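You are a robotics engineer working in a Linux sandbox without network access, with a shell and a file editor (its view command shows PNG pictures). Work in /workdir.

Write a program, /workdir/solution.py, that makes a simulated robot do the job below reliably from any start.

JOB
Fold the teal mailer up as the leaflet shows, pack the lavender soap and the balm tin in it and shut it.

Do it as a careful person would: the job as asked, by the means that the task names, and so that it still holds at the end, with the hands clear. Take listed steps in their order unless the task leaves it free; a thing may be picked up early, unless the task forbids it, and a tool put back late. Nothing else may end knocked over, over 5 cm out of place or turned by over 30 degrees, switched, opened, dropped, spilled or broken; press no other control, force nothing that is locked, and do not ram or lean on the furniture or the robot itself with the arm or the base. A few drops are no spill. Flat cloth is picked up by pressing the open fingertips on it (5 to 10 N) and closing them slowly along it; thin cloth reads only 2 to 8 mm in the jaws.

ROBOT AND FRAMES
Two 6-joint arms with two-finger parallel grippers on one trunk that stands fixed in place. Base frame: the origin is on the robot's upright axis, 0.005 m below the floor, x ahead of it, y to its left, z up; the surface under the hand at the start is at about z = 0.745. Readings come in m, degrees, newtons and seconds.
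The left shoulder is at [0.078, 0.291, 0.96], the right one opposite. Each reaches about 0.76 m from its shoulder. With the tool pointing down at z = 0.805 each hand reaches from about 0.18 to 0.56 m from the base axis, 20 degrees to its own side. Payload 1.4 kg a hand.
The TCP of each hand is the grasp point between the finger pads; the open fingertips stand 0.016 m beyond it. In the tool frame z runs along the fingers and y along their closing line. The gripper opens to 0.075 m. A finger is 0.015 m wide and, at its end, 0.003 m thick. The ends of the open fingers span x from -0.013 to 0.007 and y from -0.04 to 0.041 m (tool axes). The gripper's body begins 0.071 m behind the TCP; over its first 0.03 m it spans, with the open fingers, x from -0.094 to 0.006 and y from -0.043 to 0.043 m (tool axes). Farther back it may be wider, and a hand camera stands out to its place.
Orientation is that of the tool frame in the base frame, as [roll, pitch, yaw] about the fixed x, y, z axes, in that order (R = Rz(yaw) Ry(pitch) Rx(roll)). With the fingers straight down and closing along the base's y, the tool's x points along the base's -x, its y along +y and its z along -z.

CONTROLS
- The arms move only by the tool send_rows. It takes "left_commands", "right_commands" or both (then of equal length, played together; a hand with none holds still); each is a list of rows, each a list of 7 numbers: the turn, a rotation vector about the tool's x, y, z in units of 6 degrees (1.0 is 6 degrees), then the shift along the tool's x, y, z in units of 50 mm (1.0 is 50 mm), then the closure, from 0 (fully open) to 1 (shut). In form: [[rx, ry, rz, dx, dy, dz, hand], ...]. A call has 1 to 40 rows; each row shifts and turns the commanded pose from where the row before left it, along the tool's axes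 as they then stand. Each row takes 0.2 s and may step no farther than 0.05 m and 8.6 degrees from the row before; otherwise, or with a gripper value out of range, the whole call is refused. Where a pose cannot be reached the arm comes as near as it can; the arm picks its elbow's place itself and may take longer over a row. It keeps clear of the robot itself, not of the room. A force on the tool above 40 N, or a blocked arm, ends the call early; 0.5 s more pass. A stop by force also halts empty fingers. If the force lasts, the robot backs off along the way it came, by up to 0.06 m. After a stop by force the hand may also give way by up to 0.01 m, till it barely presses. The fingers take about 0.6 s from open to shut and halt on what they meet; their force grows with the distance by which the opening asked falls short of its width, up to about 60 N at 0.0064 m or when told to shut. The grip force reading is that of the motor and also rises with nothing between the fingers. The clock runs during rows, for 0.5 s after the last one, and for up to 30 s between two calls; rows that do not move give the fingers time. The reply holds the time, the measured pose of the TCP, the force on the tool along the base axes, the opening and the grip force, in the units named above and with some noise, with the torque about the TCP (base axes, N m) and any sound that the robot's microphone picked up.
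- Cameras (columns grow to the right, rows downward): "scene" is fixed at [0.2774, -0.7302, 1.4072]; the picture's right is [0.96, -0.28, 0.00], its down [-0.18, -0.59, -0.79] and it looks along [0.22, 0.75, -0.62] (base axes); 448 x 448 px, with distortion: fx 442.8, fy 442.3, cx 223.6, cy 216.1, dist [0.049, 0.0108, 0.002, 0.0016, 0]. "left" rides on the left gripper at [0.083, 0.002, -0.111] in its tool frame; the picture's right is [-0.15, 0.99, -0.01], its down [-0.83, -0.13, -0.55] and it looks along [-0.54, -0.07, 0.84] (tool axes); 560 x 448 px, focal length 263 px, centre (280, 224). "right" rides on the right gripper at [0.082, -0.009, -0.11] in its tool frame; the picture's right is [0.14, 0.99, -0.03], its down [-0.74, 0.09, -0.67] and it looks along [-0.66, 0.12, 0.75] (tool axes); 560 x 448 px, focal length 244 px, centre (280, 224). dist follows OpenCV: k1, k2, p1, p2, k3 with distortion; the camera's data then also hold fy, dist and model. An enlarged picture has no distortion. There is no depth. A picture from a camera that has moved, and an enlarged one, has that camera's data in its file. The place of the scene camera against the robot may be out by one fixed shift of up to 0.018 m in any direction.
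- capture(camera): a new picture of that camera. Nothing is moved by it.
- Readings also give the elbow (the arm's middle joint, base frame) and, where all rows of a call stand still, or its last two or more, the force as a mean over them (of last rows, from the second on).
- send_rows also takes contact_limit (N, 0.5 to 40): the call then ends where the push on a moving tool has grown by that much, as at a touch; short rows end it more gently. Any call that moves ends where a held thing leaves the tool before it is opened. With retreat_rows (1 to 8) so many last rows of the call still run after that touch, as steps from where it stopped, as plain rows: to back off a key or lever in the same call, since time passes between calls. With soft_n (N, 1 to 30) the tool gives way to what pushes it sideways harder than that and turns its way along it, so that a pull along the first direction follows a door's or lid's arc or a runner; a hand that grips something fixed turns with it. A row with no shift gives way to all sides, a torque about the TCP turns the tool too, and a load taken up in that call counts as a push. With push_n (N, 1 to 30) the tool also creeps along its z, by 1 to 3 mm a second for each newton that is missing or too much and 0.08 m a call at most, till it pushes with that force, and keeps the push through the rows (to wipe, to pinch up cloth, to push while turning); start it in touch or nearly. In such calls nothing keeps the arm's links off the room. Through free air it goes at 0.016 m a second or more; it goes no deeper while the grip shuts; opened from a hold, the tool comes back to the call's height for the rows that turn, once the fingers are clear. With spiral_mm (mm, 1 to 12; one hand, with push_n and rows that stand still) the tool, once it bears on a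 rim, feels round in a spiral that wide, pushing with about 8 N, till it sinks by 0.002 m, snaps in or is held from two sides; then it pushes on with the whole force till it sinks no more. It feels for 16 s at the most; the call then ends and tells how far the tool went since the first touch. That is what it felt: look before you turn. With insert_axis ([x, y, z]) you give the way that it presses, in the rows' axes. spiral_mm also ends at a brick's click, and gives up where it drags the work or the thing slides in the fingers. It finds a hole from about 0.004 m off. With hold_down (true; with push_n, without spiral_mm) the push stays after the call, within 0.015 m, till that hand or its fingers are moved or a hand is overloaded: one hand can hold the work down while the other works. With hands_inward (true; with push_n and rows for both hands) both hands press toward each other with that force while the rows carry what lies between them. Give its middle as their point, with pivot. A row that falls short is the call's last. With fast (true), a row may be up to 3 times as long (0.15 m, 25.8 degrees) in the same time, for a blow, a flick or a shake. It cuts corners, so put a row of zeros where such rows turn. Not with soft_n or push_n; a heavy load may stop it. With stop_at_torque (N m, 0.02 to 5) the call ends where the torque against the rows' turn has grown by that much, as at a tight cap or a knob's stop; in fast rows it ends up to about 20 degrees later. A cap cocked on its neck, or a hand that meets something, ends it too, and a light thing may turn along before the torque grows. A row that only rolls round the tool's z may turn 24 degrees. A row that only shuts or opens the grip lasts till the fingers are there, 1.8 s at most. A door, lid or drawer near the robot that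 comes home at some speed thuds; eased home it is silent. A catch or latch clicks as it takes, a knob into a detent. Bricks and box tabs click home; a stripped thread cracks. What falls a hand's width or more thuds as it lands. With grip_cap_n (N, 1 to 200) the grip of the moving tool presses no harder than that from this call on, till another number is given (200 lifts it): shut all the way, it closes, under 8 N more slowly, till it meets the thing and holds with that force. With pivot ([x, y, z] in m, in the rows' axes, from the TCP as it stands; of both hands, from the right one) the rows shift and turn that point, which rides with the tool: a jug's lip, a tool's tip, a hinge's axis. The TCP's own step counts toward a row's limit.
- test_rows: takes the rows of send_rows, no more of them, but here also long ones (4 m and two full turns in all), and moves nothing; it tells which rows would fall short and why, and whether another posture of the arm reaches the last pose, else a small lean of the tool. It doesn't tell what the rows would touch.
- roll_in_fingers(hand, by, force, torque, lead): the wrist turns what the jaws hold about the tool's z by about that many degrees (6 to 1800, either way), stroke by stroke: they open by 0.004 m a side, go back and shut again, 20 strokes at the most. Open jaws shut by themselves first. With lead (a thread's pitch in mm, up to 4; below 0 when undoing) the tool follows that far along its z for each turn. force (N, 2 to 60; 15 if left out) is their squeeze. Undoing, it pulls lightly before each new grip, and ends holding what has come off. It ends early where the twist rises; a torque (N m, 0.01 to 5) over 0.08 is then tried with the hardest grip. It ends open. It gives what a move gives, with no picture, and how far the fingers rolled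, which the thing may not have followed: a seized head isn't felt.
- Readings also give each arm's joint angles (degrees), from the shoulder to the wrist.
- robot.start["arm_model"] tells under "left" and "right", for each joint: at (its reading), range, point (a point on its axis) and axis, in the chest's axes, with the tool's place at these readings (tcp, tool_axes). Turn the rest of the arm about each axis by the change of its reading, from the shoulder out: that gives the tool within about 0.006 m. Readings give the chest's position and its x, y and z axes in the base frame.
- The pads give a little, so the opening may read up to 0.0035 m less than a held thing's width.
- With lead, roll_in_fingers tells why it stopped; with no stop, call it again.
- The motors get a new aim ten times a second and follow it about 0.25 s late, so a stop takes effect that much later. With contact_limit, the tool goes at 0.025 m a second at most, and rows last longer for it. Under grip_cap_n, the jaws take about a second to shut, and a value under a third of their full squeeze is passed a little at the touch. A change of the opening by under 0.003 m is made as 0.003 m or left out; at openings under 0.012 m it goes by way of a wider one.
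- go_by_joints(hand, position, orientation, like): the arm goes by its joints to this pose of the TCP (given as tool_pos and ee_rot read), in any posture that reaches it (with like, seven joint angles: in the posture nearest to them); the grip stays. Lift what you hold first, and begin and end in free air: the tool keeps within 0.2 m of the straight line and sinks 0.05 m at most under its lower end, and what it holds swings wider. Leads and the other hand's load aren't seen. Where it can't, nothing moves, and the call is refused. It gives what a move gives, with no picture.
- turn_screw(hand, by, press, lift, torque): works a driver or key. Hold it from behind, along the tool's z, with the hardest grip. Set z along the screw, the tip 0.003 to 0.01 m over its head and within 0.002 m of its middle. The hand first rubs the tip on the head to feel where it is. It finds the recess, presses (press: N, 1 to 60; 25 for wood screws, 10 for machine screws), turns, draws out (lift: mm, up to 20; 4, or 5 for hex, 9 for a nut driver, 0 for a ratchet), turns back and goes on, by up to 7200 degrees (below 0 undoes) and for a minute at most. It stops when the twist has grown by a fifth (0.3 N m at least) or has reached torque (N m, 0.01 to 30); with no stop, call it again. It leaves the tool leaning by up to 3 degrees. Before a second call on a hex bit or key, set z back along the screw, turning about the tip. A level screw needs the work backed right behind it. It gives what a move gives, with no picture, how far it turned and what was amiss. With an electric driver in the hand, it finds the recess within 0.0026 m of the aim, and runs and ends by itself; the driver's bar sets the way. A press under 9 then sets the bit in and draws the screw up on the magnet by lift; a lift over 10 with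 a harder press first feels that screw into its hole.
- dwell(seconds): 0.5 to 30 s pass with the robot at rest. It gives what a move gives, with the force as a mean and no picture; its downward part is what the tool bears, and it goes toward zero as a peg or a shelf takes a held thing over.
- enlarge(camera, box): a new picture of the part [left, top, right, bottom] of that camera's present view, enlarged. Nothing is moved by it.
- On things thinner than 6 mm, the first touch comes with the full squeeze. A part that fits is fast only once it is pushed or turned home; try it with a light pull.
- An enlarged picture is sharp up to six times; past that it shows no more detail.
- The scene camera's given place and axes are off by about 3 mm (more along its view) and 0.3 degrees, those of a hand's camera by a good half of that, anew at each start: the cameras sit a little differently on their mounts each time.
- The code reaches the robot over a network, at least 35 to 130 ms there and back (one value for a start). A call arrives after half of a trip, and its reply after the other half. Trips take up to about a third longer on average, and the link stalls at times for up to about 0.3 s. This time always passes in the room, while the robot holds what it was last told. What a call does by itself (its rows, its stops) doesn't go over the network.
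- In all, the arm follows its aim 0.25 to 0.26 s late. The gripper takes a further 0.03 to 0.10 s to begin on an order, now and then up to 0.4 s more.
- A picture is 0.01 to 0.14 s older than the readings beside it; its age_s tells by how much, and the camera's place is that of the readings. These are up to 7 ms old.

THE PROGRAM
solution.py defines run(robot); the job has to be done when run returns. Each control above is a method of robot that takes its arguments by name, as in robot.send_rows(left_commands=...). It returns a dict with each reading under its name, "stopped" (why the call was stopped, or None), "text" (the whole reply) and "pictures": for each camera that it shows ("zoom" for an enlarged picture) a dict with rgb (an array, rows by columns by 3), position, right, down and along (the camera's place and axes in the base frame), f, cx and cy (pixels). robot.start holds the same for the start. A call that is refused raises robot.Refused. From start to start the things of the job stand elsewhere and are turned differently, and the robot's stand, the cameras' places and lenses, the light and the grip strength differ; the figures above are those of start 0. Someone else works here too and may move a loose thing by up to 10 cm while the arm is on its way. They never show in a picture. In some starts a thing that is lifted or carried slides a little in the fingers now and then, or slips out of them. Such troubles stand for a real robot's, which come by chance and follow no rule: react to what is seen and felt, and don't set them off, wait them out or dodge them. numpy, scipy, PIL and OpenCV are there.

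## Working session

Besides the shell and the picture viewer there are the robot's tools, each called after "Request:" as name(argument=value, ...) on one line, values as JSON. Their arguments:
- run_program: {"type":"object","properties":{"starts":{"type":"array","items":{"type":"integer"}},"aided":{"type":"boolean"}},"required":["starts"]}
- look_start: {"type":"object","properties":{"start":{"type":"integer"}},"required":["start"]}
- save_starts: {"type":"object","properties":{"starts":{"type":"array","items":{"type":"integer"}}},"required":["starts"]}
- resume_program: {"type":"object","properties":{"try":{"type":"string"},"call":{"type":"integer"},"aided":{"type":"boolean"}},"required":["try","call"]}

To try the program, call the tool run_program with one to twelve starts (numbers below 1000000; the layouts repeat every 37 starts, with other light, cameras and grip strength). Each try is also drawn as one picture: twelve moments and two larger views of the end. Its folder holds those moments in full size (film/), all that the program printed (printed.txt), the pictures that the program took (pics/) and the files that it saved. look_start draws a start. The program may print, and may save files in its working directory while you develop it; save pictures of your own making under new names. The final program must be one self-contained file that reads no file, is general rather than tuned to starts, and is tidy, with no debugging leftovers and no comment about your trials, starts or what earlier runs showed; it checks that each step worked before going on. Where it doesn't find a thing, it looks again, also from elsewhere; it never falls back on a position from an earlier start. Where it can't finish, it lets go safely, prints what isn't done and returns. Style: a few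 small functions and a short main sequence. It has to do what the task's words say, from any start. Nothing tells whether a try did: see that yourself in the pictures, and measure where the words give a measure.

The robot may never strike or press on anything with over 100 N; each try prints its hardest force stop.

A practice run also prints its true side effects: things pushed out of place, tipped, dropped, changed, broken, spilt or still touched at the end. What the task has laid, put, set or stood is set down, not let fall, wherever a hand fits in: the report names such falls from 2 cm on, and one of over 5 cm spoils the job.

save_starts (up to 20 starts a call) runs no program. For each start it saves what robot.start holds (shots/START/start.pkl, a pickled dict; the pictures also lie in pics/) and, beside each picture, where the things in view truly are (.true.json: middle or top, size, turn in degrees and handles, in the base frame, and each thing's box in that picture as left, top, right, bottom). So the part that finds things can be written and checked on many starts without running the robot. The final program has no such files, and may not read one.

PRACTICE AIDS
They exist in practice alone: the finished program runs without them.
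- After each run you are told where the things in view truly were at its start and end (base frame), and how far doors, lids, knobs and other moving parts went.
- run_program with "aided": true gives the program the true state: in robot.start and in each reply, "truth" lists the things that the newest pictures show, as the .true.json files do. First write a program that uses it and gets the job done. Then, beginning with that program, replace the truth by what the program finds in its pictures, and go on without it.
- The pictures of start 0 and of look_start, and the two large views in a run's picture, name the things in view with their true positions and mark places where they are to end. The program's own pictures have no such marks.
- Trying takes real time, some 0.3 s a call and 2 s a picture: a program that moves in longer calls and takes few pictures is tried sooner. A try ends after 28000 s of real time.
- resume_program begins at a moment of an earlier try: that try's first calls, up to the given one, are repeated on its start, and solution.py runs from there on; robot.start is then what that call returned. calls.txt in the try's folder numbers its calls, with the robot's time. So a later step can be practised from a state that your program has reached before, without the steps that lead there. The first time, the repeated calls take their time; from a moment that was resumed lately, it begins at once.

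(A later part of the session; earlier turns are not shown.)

```bash
cd /workdir && cp -r src bak/src_105 && cat src/e_ops.py
```

```text
# ---------------------------------------------------------------- steps

def reaching(arm, tip, gap=None, force=ZERO):
    """A waypoint with the fingers down, leaning out from the shoulder as far as the reach asks."""
    out = (tip - arm.points[0]) * [1, 1, 0]
    lean = np.clip((np.linalg.norm(out) - 0.34) / 0.3, 0, 0.65)
    return Way(tip, tool(lean * unit(out) - np.sqrt(1 - lean ** 2) * Z, -out), gap, force)


def back_off(way, distance):
    """The waypoint drawn back along its fingers (mm)."""
    return Way(way.tip - way.axes[:, 2] * distance * MM, way.axes, way.gap)


def raised(way, height):
    return Way(way.tip + height * MM * Z, way.axes, way.gap)


def park(rig, *hands):
    """Takes these hands out of the way, with their cameras on the working place."""
    rig.swing_both({hand: [Way(np.array([0.3, 0.28 * s, 0.935]), tool([0.25, -0.6 * s, -1], s * Y - 1.3 * X), 0)]
                    for hand, s in SIDE.items() if hand in hands})


def holds_card(arm):
    return 1.3 < arm.opening < 4.5


def grips_card(rig, hand, force):
    rig.jaws(hand, 0, grip_cap_n=force)
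    return holds_card(rig[hand])


# Poses for looking: x, y toward the hand's side, height, the camera's heading, and the leans inward and ahead.
INTO_BOX = (0.36, 0.03, 0.13, 90, 0, 0)
BLANK_OUTLOOKS = [(0.37, 0.22, 0.14, 180, 45, 0), (0.42, 0.12, 0.12, 170, 25, 15), (0.33, 0.15, 0.15, 120, 0, 0),
                  (0.42, 0.2, 0.16, 70, 25, 0), INTO_BOX, (0.32, 0.05, 0.14, 150, 0, 15),
                  (0.4, -0.02, 0.13, 200, 20, 20), (0.33, 0.06, 0.13, 190, -25, 15)]
SEARCH_OUTLOOKS = [(0.3, 0.33, 0.22, 180, 0, -10), (0.44, 0.45, 0.2, 200, 0, 0), (0.48, 0.25, 0.2, 130, 0, 10), INTO_BOX]
PACKING_LEAN = 30
BERTH = {"soap": -32, "tin": 29}


def view_from(rig, eyes, hand, outlook):
    s, (x, y, height, heading, inward, ahead) = SIDE[hand], outlook
    axes = rot(X, -s * inward) @ rot(Y, -ahead) @ tool(-Z, rot(Z, s * heading) @ X)
    rig.swing(hand, Way(np.array([x, s * y, eyes.floor + height]), axes, 0))
    return eyes.view(hand)


@checked("the blank is not seen well enough")
def survey(rig, eyes, outlooks):
    """Finds the blank, and calibrates the arms on pictures of it."""
    box = eyes.find_blank()
    views = eyes.views(box.at(0, 80), 0.3)
    for hand in SIDE:
        views += [view_from(rig, eyes, hand, outlook) for outlook in outlooks]
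        park(rig, hand)
    return eyes.look(box).apart(box)[0] < 8 and eyes.calibrate(views)


def front_hand(box):
    return "left" if np.cos(np.radians(box.yaw)) < 0 else "right"


def route(box):
    """The stages by which the blank gets to the middle, with its lid to one side."""
    turn = wrap(90 + SIDE[front_hand(box)] * 75 - box.yaw)
    stages = []
    for yaw in np.linspace(box.yaw, box.yaw + turn, int(abs(turn) / 55) + 2)[1:]:
        span = SPOTS @ rot(Z, yaw).T
        stages.append(Mailer(box.centre * Z + 0.365 * X - (span.max(0) + span.min(0)) / 2, yaw))
    return stages


def tracks(box, goal):
    """The ways of the blank's spots as it slides to the goal."""
    return np.array([box.centre + t * (goal.centre - box.centre) + SPOTS @ rot(Z, box.yaw + t * wrap(goal.yaw - box.yaw)).T
                     for t in np.linspace(0, 1, 9)])


def slide(rig, box, goal):
    """Drags the flat blank under a fingertip of each hand, set as far apart as they can be."""
    ways = tracks(box, goal)
    stray = np.maximum(np.abs(ways[..., 0] - 0.41).max(0) - 0.1, 0)
    paths = {}
    for hand, s in SIDE.items():
        tips = ways[:, np.argmax(s * ways[4, :, 1] - 5 * stray)]
        paths[hand] = [reaching(rig[hand], tip, 0, 4.5 * unit(ahead + 1e-6) - 8 * Z)
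                       for tip, ahead in zip(tips, np.gradient(tips, axis=0))]
    rig.swing_both({hand: [raised(path[0], 90)] for hand, path in paths.items()})
    rig.move_both({hand: [raised(path[0], height) for height in (12, 6, 0)] for hand, path in paths.items()})
    rig.move_both(paths, step=12)
    rig.move_both({hand: [raised(rig[hand].now, height) for height in (-4, 4, 60)] for hand in SIDE})
    park(rig, *SIDE)


def lined_up(box):
    return (route(box)[0].apart(box) < [18, 6]).all()


@checked("the blank does not slide into place", 8)
def line_up(rig, eyes):
    """Slides the blank to the middle, with its lid to one side."""
    if not lined_up(eyes.box):
        slide(rig, eyes.box, route(eyes.box)[0])
        eyes.find_blank()
    return lined_up(eyes.box)


def hold_down(rig, hand, way):
    rig.swing(hand, raised(way, 110))
    rig.move(hand, raised(way, 10))
    rig.move(hand, raised(way, 0), way._replace(force=way.force * Z), step=4)


def let_go(rig, hand, height=110):
    rig.move(hand, *[raised(rig[hand].now, h) for h in (-3, 5, height)])


def pry(rig, hand, holder, crease, edge, angle, push):
    """Presses a fingertip against a flat flap's edge and lifts it about its crease."""
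    out = unit(edge - crease)
    axis = np.cross(out, Z)
    axes = tool(-Z, -np.sign(axis[0]) * axis)
    foot = edge - 1.5 * MM * Z
    beside = Way(foot + 7 * MM * out, axes, 0)
    rig.swing(hand, raised(beside, 70))
    rig.move(hand, raised(beside, 10), step=12)
    rig.settle(hand)
    rig.move(hand, beside, beside._replace(force=-Z), step=2)
    foot = foot - 0.32 * push * MM * out
    rig.move_both({hand: [Way(beside.tip - 4 * MM * out, force=-3 * out - Z), Way(foot, force=-push * out - Z)],
                   OTHER[hand]: [holder, holder._replace(force=holder.force + 0.4 * push * out)]}, step=1)
    arc = [Way(crease + rot(axis, a) @ (foot - crease), rot(axis, a / 3) @ axes, 0,
               push * rot(axis, a) @ (min(a / 30, 0.33) * Z - out)) for a in np.linspace(0, angle, 30)]
    rig.move(hand, *arc, step=3)
    tip = rig[hand].now.tip
    rig.move(hand, Way(tip), Way(tip + 30 * MM * unit(tip - crease)), step=10)


def face_grip(box, panel, s, x, y, z=0, gap=0, lean=0.36):
    """The jaws across a panel at the front or the lid's end, coming over its free edge from side s."""
    near = s * X
    return Way(box.at(x, y, z, panel), box.axes(panel) @ tool(-np.sign(y) * Y - lean * near, near), gap)


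def front_grip(box, s, angle, z=0, gap=0):
    return face_grip(box.folded({"front": angle}), "front", s, -28 * s, -91, z, gap)


def grip_front(rig, box, hand):
    """Gets a finger under the front wall's lifted edge and grips it; tells whether the jaws hold it."""
    s = SIDE[hand]
    grip = front_grip(box, s, 30, 8, 30)
    path = [Way(box.at(-20 * s, y, z), grip.axes, 30) for y, z in ((-142, 63), (-127, 19), (-120, 15), (-100, 15), (-92, 29))]
    rig.move(hand, *path[:2])
    rig.settle(hand)
    rig.move(hand, *path[2:], grip, step=6)
    if grips_card(rig, hand, 40):
        return True
    rig.move(hand, grip, *path[::-1], step=10)
    return False


@checked("the front wall cannot be gripped", 4)
def take_front(rig, eyes, hand):
    """Pries the front wall up and grips it, while the other hand holds the base down."""
    line_up(rig, eyes)
    box, x, held = eyes.box, -28 * SIDE[hand], False
    holder = Way(box.at(x, 0), box.axes() @ rot(X, -40) @ tool(-Z, SIDE[hand] * X), 0, -26 * Z)
    hold_down(rig, OTHER[hand], holder)
    if eyes.look(box).apart(box)[0] < 15:
        pry(rig, hand, holder, eyes.box.at(x, -56.5), eyes.box.at(x, -121.5), 45, 14)
        held = grip_front(rig, eyes.look(eyes.box.folded({"front": 15})), hand)
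    let_go(rig, OTHER[hand])
    park(rig, *([OTHER[hand]] if held else SIDE))
    return held


def raise_front(rig, eyes, hand):
    """Folds the front wall far over, so that it stays up, and turns the blank by it."""
    take_front(rig, eyes, hand)
    s, z = SIDE[hand], eyes.box.centre[2]
    box = Mailer([0.365, 0.07 * s, z], 90 + 65 * s)
    rig.move(hand, front_grip(box, s, 35), step=8, turn=3)
    rig.move(hand, *[front_grip(box, s, angle)._replace(force=-4 * Z) for angle in (*range(35, 156, 10), *range(140, 79, -20))])
    box = Mailer([0.365, 0.045 * s, z], 90 + 103 * s, {"front": 72})
    rig.move(hand, front_grip(box, s, 72), step=10, turn=4)
    require(holds_card(rig[hand]), "the front wall has slipped out of the jaws")
    eyes.look(box)


def lid_grip(box, s, back, lid, push=0, press=0, gap=0):
    """The jaws on the lid's corner, with the back wall and the lid folded so far."""
    bent = box.folded({"back": back, "lid": lid})
    return on_hinge(face_grip(bent, "lid", s, 42 * s, 212, 0, gap, 0.9), bent, push, press)


@checked("the lid cannot be gripped")
def take_flat_lid(rig, eyes, hand):
    """Pries the lid's end up and grips it, while the other hand holds the front wall."""
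    box, s = eyes.box, -SIDE[hand]
    pry(rig, hand, rig[OTHER[hand]].aim._replace(force=-6 * Z), box.at(-25 * s, 121.4), box.at(-25 * s, 290.3), 50, 6)
    box = eyes.look(box.folded({"lid": 15}))
    grip = lid_grip(box, s, 0, 25, gap=75)
    outside = grip._replace(tip=grip.tip + box.axes() @ [40 * s, 85, 0] * MM)
    path = [raised(outside, 40), raised(outside, 6), raised(grip, 6)]
    rig.swing(hand, path[0])
    rig.move(hand, *path, grip._replace(gap=20), step=12)
    if grips_card(rig, hand, 50):
        return True
    rig.move(hand, *path[::-1], step=12)
    park(rig, hand)
    eyes.look(box.folded({"lid": 5}))
    return False


def raise_back(rig, eyes, hand):
    """Folds the back wall far over by the lid, and keeps the lid; the other hand lets the front wall go."""
    take_flat_lid(rig, eyes, hand)
    box, s = eyes.box, -SIDE[hand]
    stages = [(10, 20, 2, 0), (20, 15, 6, 0), (30, 10, 9, 0), (45, 5, 9, 1), (60, 0, 8, 1), (90, 0, 5, 1), (105, 0, 5, 2),
              (120, -8, 5, 3), (135, -20, 4, 5), (145, -34, 2, 8), (125, -15, 1, 3), (100, -5, 0, 1), (76, 10, 0, 0)]
    stays = [front_grip(box, s, np.interp(back, [74, 110], [72, 48]))
             ._replace(force=box.axes() @ [0, 0.4 * push * (back < 80), -3]) for back, _, push, _ in stages]
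    rig.move_both({hand: [lid_grip(box, s, *stage) for stage in stages], OTHER[hand]: stays}, step=10)
    require(holds_card(rig[hand]), "the lid has slipped out of the jaws")
    release(rig, OTHER[hand])
    require(eyes.look(box.folded({"back": 79, "lid": 6})).folds["back"] > 55, "the back wall does not stand")


def release(rig, hand):
    rig.jaws(hand, 40)
    rig.move(hand, back_off(rig[hand].aim, 100))
    park(rig, hand)


def riding(way, box, panel):
    """Gives, for another state of the mailer, the waypoint of a hand that holds this panel so."""
    axes, origin = box.frame(panel)
    tip, held = axes.T @ (way.tip - origin), axes.T @ way.axes
    return lambda other: Way(other.at(*tip / MM, panel), other.axes(panel) @ held)


def loaded(way, force, point):
    """The waypoint with a force that acts through another point."""
    return way._replace(force=way.force + force, torque=way.torque + np.cross(point - way.tip, force))


def on_hinge(way, box, pull, press):
    """A waypoint of the hand on the lid that pulls the back wall's top forward and presses it down."""
    return loaded(way, box.axes() @ [0, -pull, -press], box.at(0, 121.4, 0, "back"))


@checked("the lid cannot be gripped", 4)
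def take_lid(rig, eyes, hand, x):
    """Grips the upright lid's corner, so far (mm) from its middle."""
    box = eyes.box
    way = face_grip(box, "lid", -SIDE[hand], -x * SIDE[hand], 212, 0, 45, 0.9)
    rig.swing(hand, back_off(way, 110))
    if holds_card(rig[OTHER[hand]]) or eyes.look(box).apart(box)[0] < 10:
        rig.move(hand, way, step=15)
        if grips_card(rig, hand, 50):
            return True
        rig.move(hand, way, back_off(way, 110))
    park(rig, hand)
    eyes.look(eyes.box)
    return False


def hand_over(rig, eyes, hand):
    """Takes the lid over from the other hand."""
    take_lid(rig, eyes, hand, 54)
    rig.move(OTHER[hand], rig[OTHER[hand]].now)
    release(rig, OTHER[hand])


@checked("the mailer does not get to the working place")
def square_up(rig, eyes, hand):
    """Carries the mailer by its lid to the working place, and holds it down there."""
    upright = {"back": 84, "lid": 3}
    goal = Mailer([0.385, 0, eyes.box.centre[2]], -90, {**eyes.box.folds, **upright})
    rig.move(hand, riding(rig[hand].now, eyes.box, "lid")(goal), step=10, turn=4)
    require(holds_card(rig[hand]), "the lid has slipped out of the jaws")
    box = eyes.look(goal).folded(upright)
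    way = riding(rig[hand].now, eyes.box, "lid")(box)
    rig.move(hand, way, on_hinge(way, box, 0, 4), step=5)
    return (eyes.look(box).apart(goal) < [22, 5]).all()


def ear_push(box, wall, s, angle):
    """The fingertips on an ear's outer face, low enough not to push its wall over."""
    ear = (wall + " ear", s)
    first, last = {"front": [(-78, 42, 6, 16), (-75, 40, -8, 0)], "back": [(97, 32, 2, 12), (84, 42, 36, 12)]}[wall]
    y, slope, swivel, tilt = np.add(first, np.subtract(last, first) * angle / 170)
    bent = box.folded({ear: angle, "front": np.interp(angle, [0, 15, 60, 150], [box.folds["front"], 80, 78, 66])})
    return Way(bent.at(s * (128 - angle / 30), y, -4, ear),
               box.axes() @ rot(X, tilt) @ rot(Z, -s * swivel) @ rot(Y, -s * slope) @ tool(-s * X, -Z), 0,
               np.interp(angle, [0, 15, 140, 170], [0, 2.3, 2.3, 3.5]) * bent.axes(ear) @ Z)


def sweep_ear(rig, box, hand, wall):
    """Folds an ear flat against its wall, from where it springs back to square."""
    s = -SIDE[hand]
    path = [ear_push(box, wall, s, angle) for angle in range(0, 171, 10)]
    beside = path[0]._replace(tip=path[0].tip + box.axes() @ ([0, 14, 2] if wall == "back" else [0, -22, 6]) * MM)
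    rig.swing(hand, beside._replace(tip=beside.tip + box.axes() @ [50 * s, 0, 45] * MM))
    rig.move(hand, raised(beside, 4), step=10)
    rig.settle(hand, within=2)
    if rig.move(hand, beside, *path, path[-1], step=8):
        rig.move(hand, *[Way(*way[:2]) for way in path[-2:5:-2]])
    rig.shift(hand, box.axes() @ [80 * s, 0, 35] * MM)


@checked("an ear does not stay folded")
def fold_ears(rig, eyes, hand):
    """Folds the two ears on this hand's side, while the other hand holds the lid."""
    square_up(rig, eyes, OTHER[hand])
    ears = {wall: (wall + " ear", -SIDE[hand]) for wall in ("back", "front")}
    for wall, ear in ears.items():
        if not eyes.box.folds[ear]:
            sweep_ear(rig, eyes.box, hand, wall)
    park(rig, hand)
    eyes.look(eyes.box.folded({"front": 57, **dict.fromkeys(ears.values(), 90)}))
    return all([eyes.judge(ear, 90, 0) for ear in ears.values()])


def palm_on(box, point, lean, gap=None, force=ZERO):
    """The jaws astride a side of the box, with the palm's edge bearing on that point."""
    axes = box.axes() @ rot(X, lean) @ tool(-Z, -Y)
    return loaded(Way(point - axes @ Arm.PALM, axes, gap), force, point)


def bearing(way, press):
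    return loaded(way, -press * Z, way.tip + way.axes @ Arm.PALM)


def creep(rig, hand, ways, point, shift):
    """Goes through the waypoints only till a point that rides with the hand has made this shift."""
    arm = rig[hand]
    lever = arm.now.axes.T @ (point - arm.now.tip)
< truncated lines 345-399 >
... while the other hand lifts the mailer."""
    s, holder = -SIDE[hand], OTHER[hand]
    rig.move(holder, lifted, step=10)
    rig.swing(hand, side_way(box, s, 170, 70, 50, 0, 25))
    rig.move(hand, side_way(box, s, 155, 7, 50, 0, 25))
    rig.settle(hand)
    rig.move(hand, side_way(box, s, 150, 5, 50, 0, 25), side_way(box, s, 115, 5, 50, 0, 25), step=8)
    rig.move(holder, lowered, step=10)


def roll_over(rig, box, hand):
    """Lifts a side with the finger under it, and rolls it up and over the ears."""
    s = -SIDE[hand]
    arc = [side_way(box, s, 113 * np.cos(np.radians(a)), 113 * np.sin(np.radians(a)), np.interp(a, [45, 85], [50, 25]), 0,
                    np.interp(a, [15, 45], [25, 45])) for a in range(15, 106, 10)]
    opening = [side_way(box, s, -29, 109, 25, gap) for gap in range(5, 76, 5)]
    rig.move(hand, *arc, *opening, step=10)
    rig.move(hand, *[side_way(box, s, *stage[:4], press=stage[4]) for stage in (
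        (-42, 97, 25, 75, 2), (-50, 85, 25, 75, 3), (-53, 72, 25, 68, 3), (-53, 60, 22, 62, 3), (-51, 50, 18, 58, 3),
        (-47, 40, 13, 52, 2.5), (-41, 30, 8, 45, 2))], step=4)


def pinch_side(rig, box, hand):
    """Squeezes the inner wall against the outer one, following the jaws as they shut."""
    gap = rig.jaws(hand, 0, grip_cap_n=60)
    for _ in range(20):
        if gap < 11:
            break
        rig.move(hand, *[side_way(box, -SIDE[hand], 1.5 - gap, 24, (gap - 9) / 5, gap, press=6)._replace(gap=0)] * 6, step=4)
        gap = rig[hand].opening
    require(7 < gap < 11, "an inner side wall does not roll down")


def press_ridge(rig, box, hand):
    """Presses the rolled wall down with the palm, the jaws guiding it, till its tabs click into their slots."""
    def on_ridge(press, above=0):
        return palm_on(box, box.at(-84 * SIDE[hand], -38, 67 + above), 45, None, -press * Z)

    for gap, press in ((9.7, 20), (9.4, 22), (9.7, 24), (9.1, 24)):
        rig.move(hand, rig[hand].now._replace(axes=on_ridge(0).axes))
        rig.jaws(hand, 13)
        rig.move(hand, on_ridge(0, 10), step=3)
        rig.jaws(hand, gap)
        rig.move(hand, *map(on_ridge, range(0, press + 1, 2)), step=1.5)
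        rig.wait(3)
        rig.move(hand, on_ridge(12))
        if rig.clicks:
            return rig.jaws(hand, 0)
        rig.move(hand, on_ridge(6), on_ridge(0))
    raise Failure("the tabs of a side wall do not click")


def leave_side(rig, eyes, *hands):
    for hand in hands:
        rig.move(hand, rig[hand].now)
        rig.jaws(hand, 26)
        rig.shift(hand, eyes.box.axes() @ [0, -25, 75] * MM)
        park(rig, hand)
    eyes.look(eyes.box)


def latched(box, s):
    return box.folded({"front": 89, "back": 89, **{(name, s): 90 for name in ("front ear", "back ear", "outer", "top", "inner")}})


def fold_side(rig, eyes, hand):
    box, s, holder = eyes.box, -SIDE[hand], OTHER[hand]
    hold = riding(rig[holder].now, box, "base")
    rig.clicks = 0
    slip_under(rig, box, hand, bearing(hold(box.tipped(-90 * s * X, -s * Y, 6)), 12), bearing(hold(box), 12))
    roll_over(rig, box, hand)
    pinch_side(rig, box, hand)
    press_ridge(rig, box, hand)
    eyes.look(latched(box, s))


def fold_box(rig, eyes):
    first = front_hand(eyes.box)
    second = OTHER[first]
    raise_front(rig, eyes, first)
    raise_back(rig, eyes, second)
    fold_ears(rig, eyes, first)
    hand_over(rig, eyes, first)
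    fold_ears(rig, eyes, second)
    clamp_ears(rig, eyes, second)
    fold_side(rig, eyes, first)
    leave_side(rig, eyes, second)
    fold_side(rig, eyes, second)
    leave_side(rig, eyes, first, second)


def find(rig, eyes, name):
    """Where a thing was seen last; if it is not known, the scene camera and then the hands search for it."""
    for y in (-0.3, 0.3):
        if not eyes.things[name]:
            eyes.notice(eyes.view("scene", np.array([0.4, y, eyes.floor]), 0.35), name)
    for outlook in SEARCH_OUTLOOKS:
        for hand in SIDE:
            if not eyes.things[name]:
                eyes.notice(view_from(rig, eyes, hand, outlook), name)
                park(rig, hand)
    if not eyes.things[name]:
        raise Failure(f"the {name} is not to be seen")
    return eyes.things[name]


def grasp(centre, heading, lean, gap=None):
    """The jaws round a thing that lies there, the hand leaning toward that heading."""
    return Way(centre + 8 * MM * Z, rot(Z, heading) @ rot(Y, lean) @ tool(-Z, X), gap)


def easiest_grasp(arm, name, thing):
    """The heading and the lean for taking a thing: square to it and as for packing, if the reach allows."""
    if name == "soap":
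        options = [(thing.yaw + end + skew, abs(skew) / 4) for end in (0, 180) for skew in (0, 10, -10, 20, -20)]
    else:
        options = [(180 + skew, abs(skew) / 100) for skew in range(-120, 121, 20)]

    def ease(heading, cost, lean):
        way = grasp(thing.centre, heading, lean)
        return min(10, *(arm.margin(*raised(way, height)[:2]) for height in (0, 70))) - cost - abs(lean - PACKING_LEAN) / 10

    heading, _, lean = max(((*option, lean) for option in options for lean in (0, 15, 30, 45)), key=lambda entry: ease(*entry))
    return heading, lean


def holds(arm):
    return 38 < arm.opening < 62


@checked("the soap or the tin cannot be gripped", 6)
def pick(rig, eyes, name):
    """Looks at a thing from close by and grips it; gives the hand and its lean."""
    thing = find(rig, eyes, name)
    hand = "left" if thing.centre[1] > 0 else "right"
    rig.swing(hand, raised(grasp(thing.centre, *easiest_grasp(rig[hand], name, thing), 75), 70))
    seen = eyes.notice(eyes.view(hand), name)
    if seen and np.linalg.norm(seen.centre - thing.centre) < 25 * MM:
        heading, lean = easiest_grasp(rig[hand], name, seen)
        way = grasp(seen.centre, heading, lean, 75)
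        rig.move(hand, raised(way, 30))
        rig.settle(hand, within=2)
        rig.move(hand, way, step=8)
        if rig[hand].now.tip[2] < way.tip[2] + 6 * MM:
            rig.jaws(hand, 0, grip_cap_n=25)
        if holds(rig[hand]):
            return hand, lean
        rig.jaws(hand, 75)
        rig.move(hand, raised(way, 90))
    park(rig, hand)


def put_down(rig, eyes, name, hand, way):
    """Carries what the hand holds low over the table, and sets it down."""
    width = rig[hand].opening
    rig.shift(hand, 18 * MM * Z, step=8)
    rig.move(hand, raised(way, 16), step=15)
    if holds(rig[hand]):
        rig.move(hand, way, step=4)
    rig.jaws(hand, min(width + 15, 75))
    rig.move(hand, raised(way, 70))
    eyes.notice(eyes.view(hand), name)
    park(rig, hand)


def room(place, box):
    """How far a place is from the blank's way to the middle, and from where the work is done."""
    stages = [box, *route(box)]
    swept = np.vstack([tracks(a, b).reshape(-1, 3) for a, b in zip(stages, stages[1:])])
    return min(np.linalg.norm(swept - place, axis=1).min() - 0.02, abs(place[1]) - 0.33)


@checked("the soap or the tin stays in the way", 5)
def set_aside(rig, eyes, name):
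    """Moves a thing out to its side of the table if it lies in the way."""
    def best_place(s):
        places = [np.array([x, s * y, eyes.floor]) for y in np.arange(0.4, 0.55, 0.02) for x in (0.47, 0.5, 0.44)]
        return max(places, key=lambda place: min(room(place, eyes.box), 0.07))

    def clear():
        centre = find(rig, eyes, name).centre
        return room(centre, eyes.box) > min(room(best_place(np.sign(centre[1])), eyes.box), 0.07) - 0.02

    if not clear():
        hand, lean = pick(rig, eyes, name)
        put_down(rig, eyes, name, hand, grasp(best_place(SIDE[hand]), 180, lean))
    return clear()


def lay_in(rig, box, hand, x):
    """Lifts what the hand holds over the wall, and sets it down in the box."""
    width, way = rig[hand].opening, grasp(box.at(x, 7, 1.5), box.yaw - 90, PACKING_LEAN)
    beside, over = Way(box.at(-SIDE[hand] * 170, -35, 105), way.axes), Way(box.at(x, -35, 105))
    rig.shift(hand, 18 * MM * Z, step=8)
    for ways in ([beside], [over, Way(box.at(x, 4, 80))]):
        if holds(rig[hand]):
            rig.move(hand, *ways, step=20)
    if holds(rig[hand]):
        rig.settle(hand)
        rig.move(hand, raised(way, 10), step=10)
        rig.move(hand, way, step=3)
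        rig.jaws(hand, width + 7)
        rig.move(hand, Way(box.at(x, -8, 75)), over, beside)


def push_home(rig, box, hand, name, thing):
    """Drags a thing that lies in the box to its place, under the fingertips."""
    top = grasp(thing.centre + (HEIGHT[name] - 5 * MM) * Z, box.yaw - 90, PACKING_LEAN, 0)
    goal = box.at(BERTH[name], 7) * [1, 1, 0] + top.tip * Z
    over = Way(box.at(0, -35, 115), top.axes, 0)
    rig.swing(hand, Way(box.at(-SIDE[hand] * 170, -35, 115), top.axes, 0))
    rig.move(hand, over, raised(top, 60), raised(top, 10), step=15)
    drag = 2.5 * unit(goal - top.tip) - 5 * Z
    rig.move(hand, top, top._replace(force=-5 * Z), top._replace(force=drag), Way(goal, force=drag), Way(goal), step=4)
    rig.move(hand, over)


def overhang(box, name, thing):
    """How far (mm) a thing reaches out of the room that the wings and the tuck leave free."""
    x, y, _ = box.axes().T @ (thing.centre - box.centre) / MM
    half = np.abs(rot(Z, thing.yaw - box.yaw)) @ [40, 25, 0] if name == "soap" else [26, 26]
    return max(abs(x + 4) + half[0] - 67, abs(y - 5) + half[1] - 54)


@checked("the soap or the tin does not get into the box", 6)
def pack(rig, eyes, name):
    """Puts a thing into the box, and looks where it has come to lie."""
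    thing = find(rig, eyes, name)
    if overhang(eyes.box, name, thing) < 35:
        hand = "right"
        push_home(rig, eyes.box, hand, name, thing)
    else:
        hand, lean = pick(rig, eyes, name)
        if lean != PACKING_LEAN:
            put_down(rig, eyes, name, hand, grasp(np.array([0.46, 0.33 * SIDE[hand], eyes.floor]), 180, lean))
            return False
        lay_in(rig, eyes.look(eyes.box), hand, BERTH[name])
    thing = eyes.notice(view_from(rig, eyes, hand, INTO_BOX), name)
    park(rig, hand)
    return thing and overhang(eyes.look(eyes.box), name, thing) < 0


def wing_way(box, s, x, depth, gap=0, force=ZERO):
    """The jaws across the lid from its side, with the front fingertip so far before it (mm)."""
    return Way(box.at(s * x, 190, depth - gap / 2, "lid"), box.axes("lid") @ tool(-s * X - Y, Y), gap,
               box.axes("lid") @ force)


def pinch_wing(rig, box, hand):
    """Sweeps a wing in, and pinches it flat on the lid so that it stays folded."""
    s = -SIDE[hand]
    arc = [wing_way(box, s, *(77 * X + rot(Y, -a) @ [46, 0, -4])[::2], 0, 3.3 * np.clip(a / 15, 0, 1) * rot(Y, -s * a) @ Z)
           for a in range(-15, 136, 15)]
    rig.swing(hand, back_off(arc[0], 60))
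    rig.move(hand, *arc, step=8)
    rig.move(hand, wing_way(box, s, 120, 36), wing_way(box, s, 120, 36, 44))
    rig.move(hand, wing_way(box, s, 80, 36, 44, -s * X), wing_way(box, s, 52, 36, 44, -s * X), step=8)
    rig.move(hand, *[wing_way(box, s, 52, gap - 3, gap) for gap in range(40, 7, -4)], grip_cap_n=60)
    require(rig.jaws(hand, 0) > 4, "a wing does not fold")


def leave_wing(rig, box, hand):
    s = -SIDE[hand]
    clear = wing_way(box, s, 115, 35, 40)
    rig.move(hand, *[wing_way(box, s, 44 + gap / 2, gap - 5, gap) for gap in range(12, 41, 4)], clear, step=10)
    rig.move(hand, back_off(clear, 60))


def turn_by_lid(rig, eyes, hand, yaw, lid):
    """Turns the box with the hand that holds its lid, and then holds it down."""
    goal = Mailer([0.395, 0, eyes.box.centre[2]], yaw, {**eyes.box.folds, "lid": lid})
    rig.move(hand, rig[hand].now, riding(rig[hand].now, eyes.box, "lid")(goal), step=8, turn=3)
    box = eyes.look(goal)
    rig.move(hand, on_hinge(rig[hand].now, box, 0, 8))
    return box


def fold_wings(rig, eyes):
    """Folds both wings; the right hand keeps its hold on the lid."""
    take_lid(rig, eyes, "left", 48)
    eyes.look(eyes.box)
    box = turn_by_lid(rig, eyes, "left", -80, 4)
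    pinch_wing(rig, box, "right")
    rig.move("left", rig["left"].now)
    release(rig, "left")
    eyes.look(box.folded({("wing", 1): 172}))
    box = turn_by_lid(rig, eyes, "right", -93, 4)
    pinch_wing(rig, box, "left")
    leave_wing(rig, box, "left")
    park(rig, "left")
    eyes.look(box.folded({("wing", -1): 95}))


def tuck_push(box, lid, tuck, reach, force):
    """The left fingertips on the tuck's outer face, so far from its crease (mm)."""
    bent = box.folded({"lid": lid, "tuck": tuck})
    axes = box.axes() @ rot(X, np.interp(lid + tuck, [90, 190], [-20, 30])) @ tool(X - Z, -X)
    return Way(bent.at(-5, 231.1 + reach, -4, "tuck"), axes, 0, force * bent.axes("tuck") @ Z)


def lid_push(box, angle, height=5, force=0, reach=84):
    return Way(box.folded({"lid": angle}).at(-5, 121.4 + reach, -height, "lid"), box.axes() @ tool(X - Z, -X), 0, -force * Z)


def tuck_in(rig, eyes):
    """Folds the tuck and lowers the lid till the tuck is behind the front wall."""
    box = turn_by_lid(rig, eyes, "right", -68, 4)
    grip = riding(rig["right"].aim, box, "lid")

    def hold(angle):
        return on_hinge(grip(box.folded({"lid": angle}))._replace(torque=0.2 * box.axes() @ X), box, 0, 8)

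    rig.move("right", hold(20), hold(40), step=8)
    box = eyes.look(box.folded({"lid": 40}))
    grip = riding(rig["right"].now, box, "lid")
    stages = [(40, angle, 49, 4.5 * (angle > 0)) for angle in range(-15, 121, 15)]
    stages += [(46, 124, 47, 4.5), (52, 122, 42, 4.5), (58, 120, 36, 4.5), (64, 114, 30, 4), (69, 106, 24, 2), (69, 80, 24, 0)]
    arc = [tuck_push(box, *stage) for stage in stages]
    rig.swing("left", back_off(arc[0], 80))
    rig.move("left", arc[0])
    rig.move_both({"left": arc, "right": [loaded(hold(stage[0]), -way.force, way.tip) for stage, way in zip(stages, arc)]},
                  step=7)
    rig.move("left", raised(arc[-1], 50), lid_push(box, 69, 30))
    eyes.look(box.folded({"lid": 69, "tuck": 104}))


def press_lid(rig, eyes):
    box = eyes.box
    lid = box.folds["lid"]
    rig.move("left", lid_push(box, lid, 25, 0, 15))
    rig.move("left", *[lid_push(box, lid, 5, force, 15) for force in (0, 5, 10)], step=5)
    way = rig["right"].now
    rig.move("right", *[Way(back_off(way, out).tip + (gap - 6) / 2 * MM * box.axes("lid") @ Z, way.axes, gap)
                        for out, gap in ((0, 6), (0, 14), (0, 14), (0, 14), (18, 20), (36, 25), (80, 25))], step=6)
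    park(rig, "right")
    box = eyes.look(box.folded({("wing", 1): 102}))
    rig.move("left", lid_push(box, lid, 5, 0, 15), lid_push(box, lid, 25, 0, 15), lid_push(box, lid, 25))
    rig.move("left", *[lid_push(box, angle, 5, 4) for angle in (80, 85, 90)],
             *[lid_push(box, 90, 5, force) for force in (6, 9, 12, 12, 12, 12, 6, 0)], lid_push(box, 90, 25), step=5)
    rig.move("left", back_off(lid_push(box, 90, 25), 110))
    park(rig, "left")
    require(eyes.look(box.folded({"lid": 90, "tuck": 90})).folds["lid"] > 80, "the lid does not stay shut")
```

```bash
cd /workdir && sed -n 338,402p src/e_ops.py; cat src/f_main.py
```

```text
    return loaded(way, -press * Z, way.tip + way.axes @ Arm.PALM)


def creep(rig, hand, ways, point, shift):
    """Goes through the waypoints only till a point that rides with the hand has made this shift."""
    arm = rig[hand]
    lever = arm.now.axes.T @ (point - arm.now.tip)
    for way in ways:
        if (arm.now.tip + arm.now.axes @ lever - point - shift) @ shift < 0:
            rig.move(hand, way)


def on_ear(box, s, angle, above=0, press=0):
    """The palm on a front ear's top, with the front wall at this angle."""
    bent = box.folded({"front": angle})
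    point = bent.at(85 * s, -118, 15, "front") + above * MM * Z
    return palm_on(box, point, 50, 24, press * bent.axes("front") @ [0, 1, 0.3])


@checked("the front wall does not stand upright")
def stand_walls(rig, eyes, hand):
    """Drives the front wall upright by its ear and the back wall by the lid; gives the pose of the hand on the lid."""
    box, s, holder = eyes.box, -SIDE[hand], OTHER[hand]
    lid = riding(rig[holder].now, box, "lid")(box.folded({"back": 91, "lid": -6}))
    front = np.clip(box.folds["front"], 55, 72)
    rig.move(holder, on_hinge(lid, box, 0, 4), on_hinge(lid, box, 2, 12), step=4)
    rig.swing(hand, on_ear(box, s, 80, 80))
    rig.move(hand, on_ear(box, s, 80, 25), on_ear(box, s, front, 10), step=12)
    rig.settle(hand, within=2)
    rig.move(hand, *[on_ear(box, s, front, 0, press) for press in (0, 3, 6)],
             *[on_ear(box, s, angle, 0, 9) for angle in np.linspace(front, 91, 8)], step=2)
    if (rig[hand].aim.tip - rig[hand].now.tip) @ box.axes() @ Y < 8 * MM:
        rig.move_both({hand: [on_ear(box, s, 91, 0, 12)] * 4, holder: [on_hinge(lid, box, 5, 12)] * 4})
        return lid
    rig.move(hand, rig[hand].now, on_ear(box, s, 70, 25), on_ear(box, s, 80, 80), step=10)
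    park(rig, hand)
    eyes.look(box.folded({"front": 68}))


def clamp_ears(rig, eyes, hand):
    """Stands the front and the back wall just short of upright, and holds them so by their ears on one side."""
    lid = stand_walls(rig, eyes, hand)
    box, s, holder = eyes.box, -SIDE[hand], OTHER[hand]
    back = box.axes() @ Y * MM
    easing = [on_hinge(lid._replace(tip=lid.tip + k * back), box, max(4 - k / 2, 0), max(10 - k, 4)) for k in range(20)]
    creep(rig, holder, easing, box.at(0, 121.4, 0, "back"), 9.5 * back)
    creep(rig, hand, [on_ear(box, s, 91 - k, 0, max(10 - k, 4)) for k in range(20)], box.at(85 * s, -41, 61), -4.5 * back)
    require(grips_card(rig, hand, 60), "the ears are not between the jaws")
    rig.move_both({hand: [bearing(rig[hand].now, 12)], holder: [rig[holder].now]})
    release(rig, holder)
    require(eyes.look(box.folded({"front": 87, "back": 87, "lid": -2})).folds["back"] > 76, "the back wall is not held")


def side_way(box, s, out, height, tilt, gap, lean=45, press=0):
    """The jaws across a side wall, with the inner fingertip so far out from its foot and so high (mm)."""
    upright = box.axes() @ rot(Y, s * tilt)
    tip = box.at(s * (88.3 + out), 20, height) + upright @ X * s * gap / 2 * MM
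    return Way(tip, upright @ rot(X, lean) @ tool(-Z, -Y), gap, -press * Z)


def slip_under(rig, box, hand, lifted, lowered):
    """Slips a finger under a side while the other hand lifts the mailer."""
    s, holder = -SIDE[hand], OTHER[hand]
    rig.move(holder, lifted, step=10)
    rig.swing(hand, side_way(box, s, 170, 70, 50, 0, 25))


# ---------------------------------------------------------------- the job

def lay_out(rig, eyes):
    park(rig, *SIDE)
    survey(rig, eyes, BLANK_OUTLOOKS[::2])
    for name in HEIGHT:
        set_aside(rig, eyes, name)
    line_up(rig, eyes)
    survey(rig, eyes, BLANK_OUTLOOKS)


def pack_both(rig, eyes):
    for name in HEIGHT:
        pack(rig, eyes, name)


def shut(rig, eyes):
    fold_wings(rig, eyes)
    tuck_in(rig, eyes)
    press_lid(rig, eyes)


def withdraw(rig, hand):
    """Takes the load off a hand, lets go, and draws it back."""
    arm = rig[hand]
    arm.give_in()
    rig.move(hand, arm.now)
    rig.jaws(hand, min(arm.opening + 20, 75))
    rig.move(hand, raised(back_off(arm.now, 80), 20), step=10)
    park(rig, hand)


def run(robot):
    rig = Rig(robot)
    eyes = Eyes(rig)
    job = {"laying the blank out": lay_out, "folding the mailer up": fold_box,
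           "packing the soap and the tin": pack_both, "shutting the lid": shut}
    try:
        for name in list(job):
            job[name](rig, eyes)
            del job[name]
    except (Failure, robot.Refused) as trouble:
        print(f"Stopped: {trouble}. Not done: {', '.join(job)}.")
        for hand in SIDE:
            with suppress(Failure, robot.Refused):
                withdraw(rig, hand)
```

```bash
cd /workdir && cat src/a_head.py src/b_arm.py
```

```text
"""Folds a roll-end mailer, packs a soap and a tin in it and shuts it."""
import re
from collections import namedtuple
from contextlib import suppress
from copy import copy

import cv2
import numpy as np
from scipy.linalg import block_diag
from scipy.ndimage import map_coordinates
from scipy.spatial.transform import Rotation

X, Y, Z = np.eye(3)
ZERO = np.zeros(3)
MM = 0.001
SIDE = {"left": 1, "right": -1}
OTHER = {"left": "right", "right": "left"}


class Failure(Exception):
    """A step that could not be done."""


def require(condition, trouble):
    if not condition:
        raise Failure(trouble)


def checked(trouble, tries=3):
    """Has a step repeated till it tells that it has worked; if it never does, it fails with these words."""
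    def decorate(step):
        def repeated(*args):
            for _ in range(tries):
                if result := step(*args):
                    return result
            raise Failure(trouble)
        return repeated
    return decorate


def unit(v):
    return np.asarray(v, float) / np.linalg.norm(v)


def rot(axis, degrees):
    x, y, z = unit(axis)
    k = np.array([[0, -z, y], [z, 0, -x], [-y, x, 0]])
    a = np.radians(degrees)
    return np.eye(3) + np.sin(a) * k + (1 - np.cos(a)) * k @ k


def rotvec(matrix):
    return Rotation.from_matrix(matrix).as_rotvec()


def matrix(vector):
    return Rotation.from_rotvec(vector).as_matrix()


def tool(along, camera):
    """The tool's axes with the fingers pointing along one vector and the camera toward the other."""
    z = unit(along)
    x = unit(camera - z * (camera @ z))
    return np.column_stack([x, np.cross(z, x), z])


def wrap(degrees):
    return (degrees + 180) % 360 - 180


def shifts(axes):
    """The twists of a millimetre's shift along each axis."""
    return np.hstack([axes * MM, 0 * axes])


def turns(axes, points):
    """The twists of a degree's turn about each axis."""
    return np.radians(np.hstack([np.cross(points, axes), axes]))


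# ---------------------------------------------------------------- arms

# A waypoint: fingertips' place, tool axes, jaw opening (mm), and the load to exert there.
Way = namedtuple("Way", "tip axes gap force torque", defaults=(None, None, ZERO, ZERO))


class Arm:
    """One arm: its kinematics, the errors of its readings, and rows that allow for its soft joints."""

    JOINTS = [0, 1, 3, 4, 5, 6]
    TIP = np.array([0, 0, 0.016])
    PALM = np.array([0.006, 0, -0.077])
    CAMERA = np.array([0.1, 0, -0.14])
    STIFFNESS = np.array([80, 80, 80, 10, 10, 10.0])
    IDLE_FRICTION = np.array([0.6, 0.36, 0.42, 0.15, 0.165, 0.14])
    LOAD_FRICTION = np.array([0.18, 0.18, 0.18, 0.1, 0.12, 0.12])
    USUAL_ERRORS = np.r_[np.zeros(6), -0.15, 0.04, 0.04, 0.3, 0.1, 0.3, 0.1, 0.3]

    def __init__(self, name, start):
        model, chest = start["arm_model"][name], np.array([0, 0, 0.96])
        self.name = name
        self.zero = np.radians(model["at"])[self.JOINTS]
        self.limits = np.radians(model["range"])[self.JOINTS] + [0.03, -0.03]
        self.limits[2, 0] = np.radians(21)
        self.points = np.array(model["point"])[self.JOINTS] + chest
        self.axes = [unit(model["axis"][j]) for j in self.JOINTS]
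        self.tcp = np.array(model["tcp"]) + chest
        self.tool = matrix(rotvec(np.array(model["tool_axes"]).T))
        self.errors, self.gap = self.USUAL_ERRORS, 75
        self.read(start)
        self.give_in()
        self.command = self.pose

    def read(self, reply):
        self.pose = (np.array(reply[self.name + "_tool_pos"]),
                     Rotation.from_euler("xyz", reply[self.name + "_ee_rot"], degrees=True).as_matrix())
        self.angles = reply[self.name + "_joint angles"]
        self.q = self.inverse(*self.pose, np.radians(self.angles)[self.JOINTS])
        self.opening = reply[self.name + "_finger_gap"] / MM
        self.force = np.array(reply[self.name + "_wrist_force"])

    def give_in(self):
        """Takes the measured pose as the goal."""
        self.wanted, self.goal = (*self.pose, self.gap), self.q.copy()
        self.heading, self.trim, self.load = np.zeros((3, 6))

    def forward(self, q):
        """The TCP, the tool's axes, and each joint's point and axis."""
        turn, shift, points, axes = np.eye(3), np.zeros(3), [], []
        for axis, point, angle in zip(self.axes, self.points, np.degrees(q - self.zero)):
            points.append(turn @ point + shift)
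            axes.append(turn @ axis)
            turn = turn @ rot(axis, angle)
            shift = points[-1] - turn @ point
        return turn @ self.tcp + shift, turn @ self.tool, np.array(points), np.array(axes)

    def jacobian(self, q):
        tcp, frame, points, axes = self.forward(q)
        return np.vstack([np.cross(axes, tcp + frame @ self.TIP - points).T, axes.T])

    def inverse(self, tcp, frame, q):
        q = np.array(q, float)
        for _ in range(40):
            now, turned, points, axes = self.forward(q)
            miss = np.r_[tcp - now, rotvec(frame @ turned.T)]
            if np.abs(miss).max() < 1e-6:
                break
            jac = np.vstack([np.cross(axes, now - points).T, axes.T])
            step = np.linalg.solve(jac.T @ jac + 1e-7 * np.eye(6), jac.T @ miss)
            q += step * min(1, 0.4 / np.abs(step).max())
        return q

    def gravity(self, q):
        """The torque of the arm's weight on each joint."""
        tcp, frame, p, axes = self.forward(q)
        centres = np.array([(p[1] + p[2]) / 2, (p[2] + p[3]) / 2, p[4], p[5], tcp + frame @ [-0.04, 0, -0.09]])
        weights = 9.8 * np.array([1.5, 1, 0.45, 0.4, 0.7])
        moments = np.array([weights[max(j - 1, 0):] @ (centres[max(j - 1, 0):] - p[j]) for j in range(6)])
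        return moments[:, 0] * axes[:, 1] - moments[:, 1] * axes[:, 0]

    def error_terms(self, q, heading):
        """How offsets, backlash and sag under gravity turn the joints away from their readings."""
        load = self.gravity(q)
        return np.radians(np.hstack([np.eye(6), np.diag(heading)[:, :1], np.diag(load)[:, 1:5],
                                     np.diag(np.tanh(load / 0.05))[:, 3:]]))

    def corrected(self, q, heading):
        tcp, frame = self.forward(q + self.error_terms(q, heading) @ self.errors)[:2]
        return Way(tcp + frame @ self.TIP, frame)

    @property
    def now(self):
        return self.corrected(self.q, self.heading)

    @property
    def aim(self):
        return self.corrected(self.goal, np.zeros(6))

    def solve(self, tip, frame, near=None):
        """The joint readings at which the fingertips are truly at this pose."""
        if near is None:
            out = tip - 0.25 * frame[:, 2] - self.points[0]
            near = np.r_[np.arctan2(out[1], out[0]), np.radians([35, 95, 45, 90, 0])]
            twist = self.forward(near)[1].T @ frame
            near[5] = np.arctan2(twist[1, 0] - twist[0, 1], twist[0, 0] + twist[1, 1]) * self.axes[5] @ self.tool[:, 2]
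        q = true = self.inverse(tip - frame @ self.TIP, frame, near)
        for _ in range(2):
            q = true - self.error_terms(q, np.zeros(6)) @ self.errors
        return q

    def margin(self, tip, frame):
        """Degrees left to the nearest joint limit or to the trunk at this pose; below zero it is out of reach."""
        q = self.solve(tip, frame)
        if np.linalg.norm(self.corrected(q, np.zeros(6)).tip - tip) > 3 * MM:
            return -90
        camera = tip + frame @ self.CAMERA
        return min(self.leeway(q), (camera[0] - 0.16) / (2 * MM))

    def leeway(self, q):
        return np.degrees(min((q - self.limits[:, 0]).min(), (self.limits[:, 1] - q).min()))

    def order(self, q):
        """The pose to command so that the joints get to q against their friction and the load."""
        heading = np.clip(self.heading + (q - self.goal) / np.radians(0.1), -1, 1)
        self.trim = self.trim * np.clip(1 - np.abs(heading - self.heading), 0, 1) * np.exp(-np.abs(q - self.goal) / 0.2)
        self.heading, self.goal = heading, q
        torque = self.jacobian(q).T @ self.load
        friction = self.IDLE_FRICTION + self.LOAD_FRICTION * np.abs(torque - self.gravity(q))
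        lead = (torque + friction * heading) / self.STIFFNESS + self.trim
        self.wanted = (*self.forward(np.clip(q + lead, *self.limits.T))[:2], self.gap)
        return self.wanted

    def nudge(self):
        """An order that takes up what the joints have stopped short of their goal."""
        miss = self.goal - self.q
        miss[0] -= np.radians(self.errors[6]) * self.heading[0]
        off = np.abs(miss) > np.radians(0.1)
        self.trim = np.where(off, np.where(np.sign(miss) == self.heading, self.trim + 0.8 * miss, 0), self.trim)
        self.heading = np.where(off, np.sign(miss), self.heading)
        return self.order(self.goal)

    def row(self, tcp, frame, gap):
        """The row toward an order, no longer than a row may be."""
        place, axes = self.command
        turn, shift = rotvec(axes.T @ frame), axes.T @ (tcp - place)
        part = 1 / max(1, np.linalg.norm(turn) / np.radians(8.5), np.linalg.norm(shift) / 0.049)
        self.command = (place + axes @ shift * part, axes @ matrix(turn * part))
        return [float(v) for v in (*np.degrees(turn * part) / 6, *shift * part / 0.05, 1 - gap / 75)]

    @property
    def behind(self):
        return not all(np.allclose(a, b) for a, b in zip(self.command, self.wanted))


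class Rig:
    """Both arms, moved through waypoints."""

    def __init__(self, robot):
        self.robot, self.clicks = robot, 0
        self.arms = {hand: Arm(hand, robot.start) for hand in SIDE}

    def __getitem__(self, hand):
        return self.arms[hand]

    def read(self, reply):
        for arm in self.arms.values():
            arm.read(reply)
        self.clicks += reply.get("heard", "").count("click")

    def play(self, orders, **options):
        """One call; gives why it ended early, if it did."""
        reply = self.robot.send_rows(**{hand + "_commands": [self[hand].row(*order) for order in some]
                                        for hand, some in orders.items()}, **options)
        self.read(reply)
        trouble = reply["stopped"] or next((str(reply[key]) for key in reply if "out of reach" in key), None)
        if trouble:
            self.anchor()
        return trouble

    def anchor(self):
        """Sets the commanded poses anew, after an early end has left them unknown."""
        for hand, arm in self.arms.items():
            place, axes = arm.command = arm.pose
            angles = Rotation.from_matrix(axes).as_euler("xyz", degrees=True)
            with suppress(self.robot.Refused):
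                self.read(self.robot.go_by_joints(hand=hand, position=place.tolist(), orientation=angles.tolist(),
                                                  like=arm.angles))

    def send(self, orders, **options):
        """Plays the orders, going on after harmless interruptions; tells whether they ran to their end."""
        setbacks = 0
        while orders and setbacks < 6:
            trouble = self.play({hand: some[:40] for hand, some in orders.items()}, **options)
            options, done = {}, 40
            if trouble:
                setbacks += 1
                row = re.search(r"row (\d+)", trouble)
                if not row or "stopped" in trouble and "left the tool" not in trouble:
                    break
                done = int(row[1]) + (0 if "stopped" in trouble else setbacks)
            count = max(map(len, orders.values())) - done
            orders = {hand: orders.get(hand, [])[done:] or [arm.wanted] * max(count, 1)
                      for hand, arm in self.arms.items() if arm.behind or hand in orders and count > 0}
        for hand in orders:
            self[hand].give_in()
        return not orders

    def move_both(self, paths, step=25, turn=6, **options):
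        """Moves the hands in straight lines and in step, by at most so many mm and degrees a row."""
        orders = {hand: [] for hand in paths}
        for ways in zip(*paths.values()):
            legs, count = [], 1
            for hand, way in zip(paths, ways):
                arm, start = self[hand], self[hand].aim
                shift = ZERO if way.tip is None else way.tip - start.tip
                twist = ZERO if way.axes is None else rotvec(start.axes.T @ way.axes)
                arm.gap = arm.gap if way.gap is None else way.gap
                legs.append((arm, start, shift, twist, arm.load, np.r_[way.force, way.torque]))
                count = max(count, np.linalg.norm(shift) / MM / step, np.degrees(np.linalg.norm(twist)) / turn)
            for arm, start, shift, twist, before, after in legs:
                for t in np.linspace(0, 1, int(np.ceil(count - 0.05)) + 1)[1:]:
                    arm.load = before + t * (after - before)
                    q = arm.solve(start.tip + t * shift, start.axes @ matrix(t * twist), arm.goal)
                    if arm.leeway(q) < -4:
                        raise Failure(f"the {arm.name} hand cannot reach {start.tip + t * shift}")
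                    orders[arm.name].append(arm.order(q))
        return self.send(orders, **options)

    def move(self, hand, *ways, **options):
        return self.move_both({hand: ways}, **options)

    def swing_both(self, paths):
        """Moves the hands through free air by their joints."""
        orders = {hand: [] for hand in paths}
        for ways in zip(*paths.values()):
            legs = [(self[hand], self[hand].goal, self[hand].solve(way.tip, way.axes), way.gap)
                    for hand, way in zip(paths, ways)]
            count = 1
            for arm, start, end, _ in legs:
                poses = [arm.forward(start + t * (end - start)) for t in np.linspace(0, 1, 5)]
                for a, b in zip(poses, poses[1:]):
                    count = max(count, 4 * np.linalg.norm(b[0] - a[0]) / 0.035,
                                4 * np.degrees(np.linalg.norm(rotvec(a[1].T @ b[1]))) / 7.5)
            for arm, start, end, gap in legs:
                arm.gap, arm.load = arm.gap if gap is None else gap, np.zeros(6)
                orders[arm.name] += map(arm.order, np.linspace(start, end, int(count) + 2)[1:])
        return self.send(orders)

    def swing(self, hand, *ways):
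        return self.swing_both({hand: ways})

    def shift(self, hand, by, gap=None, **options):
        return self.move(hand, Way(self[hand].aim.tip + by, gap=gap), **options)

    def settle(self, *hands, within=1.2):
        for _ in range(3):
            late = [h for h in hands if np.linalg.norm(self[h].now.tip - self[h].aim.tip) > within * MM]
            if late:
                self.send({hand: [self[hand].nudge()] for hand in late})

    def wait(self, seconds):
        self.read(self.robot.dwell(seconds=seconds))

    def jaws(self, hand, gap, **options):
        """Opens or shuts the jaws where they are; gives the opening that they reach."""
        arm = self[hand]
        arm.gap, arm.wanted = gap, (*arm.wanted[:2], gap)
        self.send({hand: [arm.wanted]}, **options)
        return arm.opening
```

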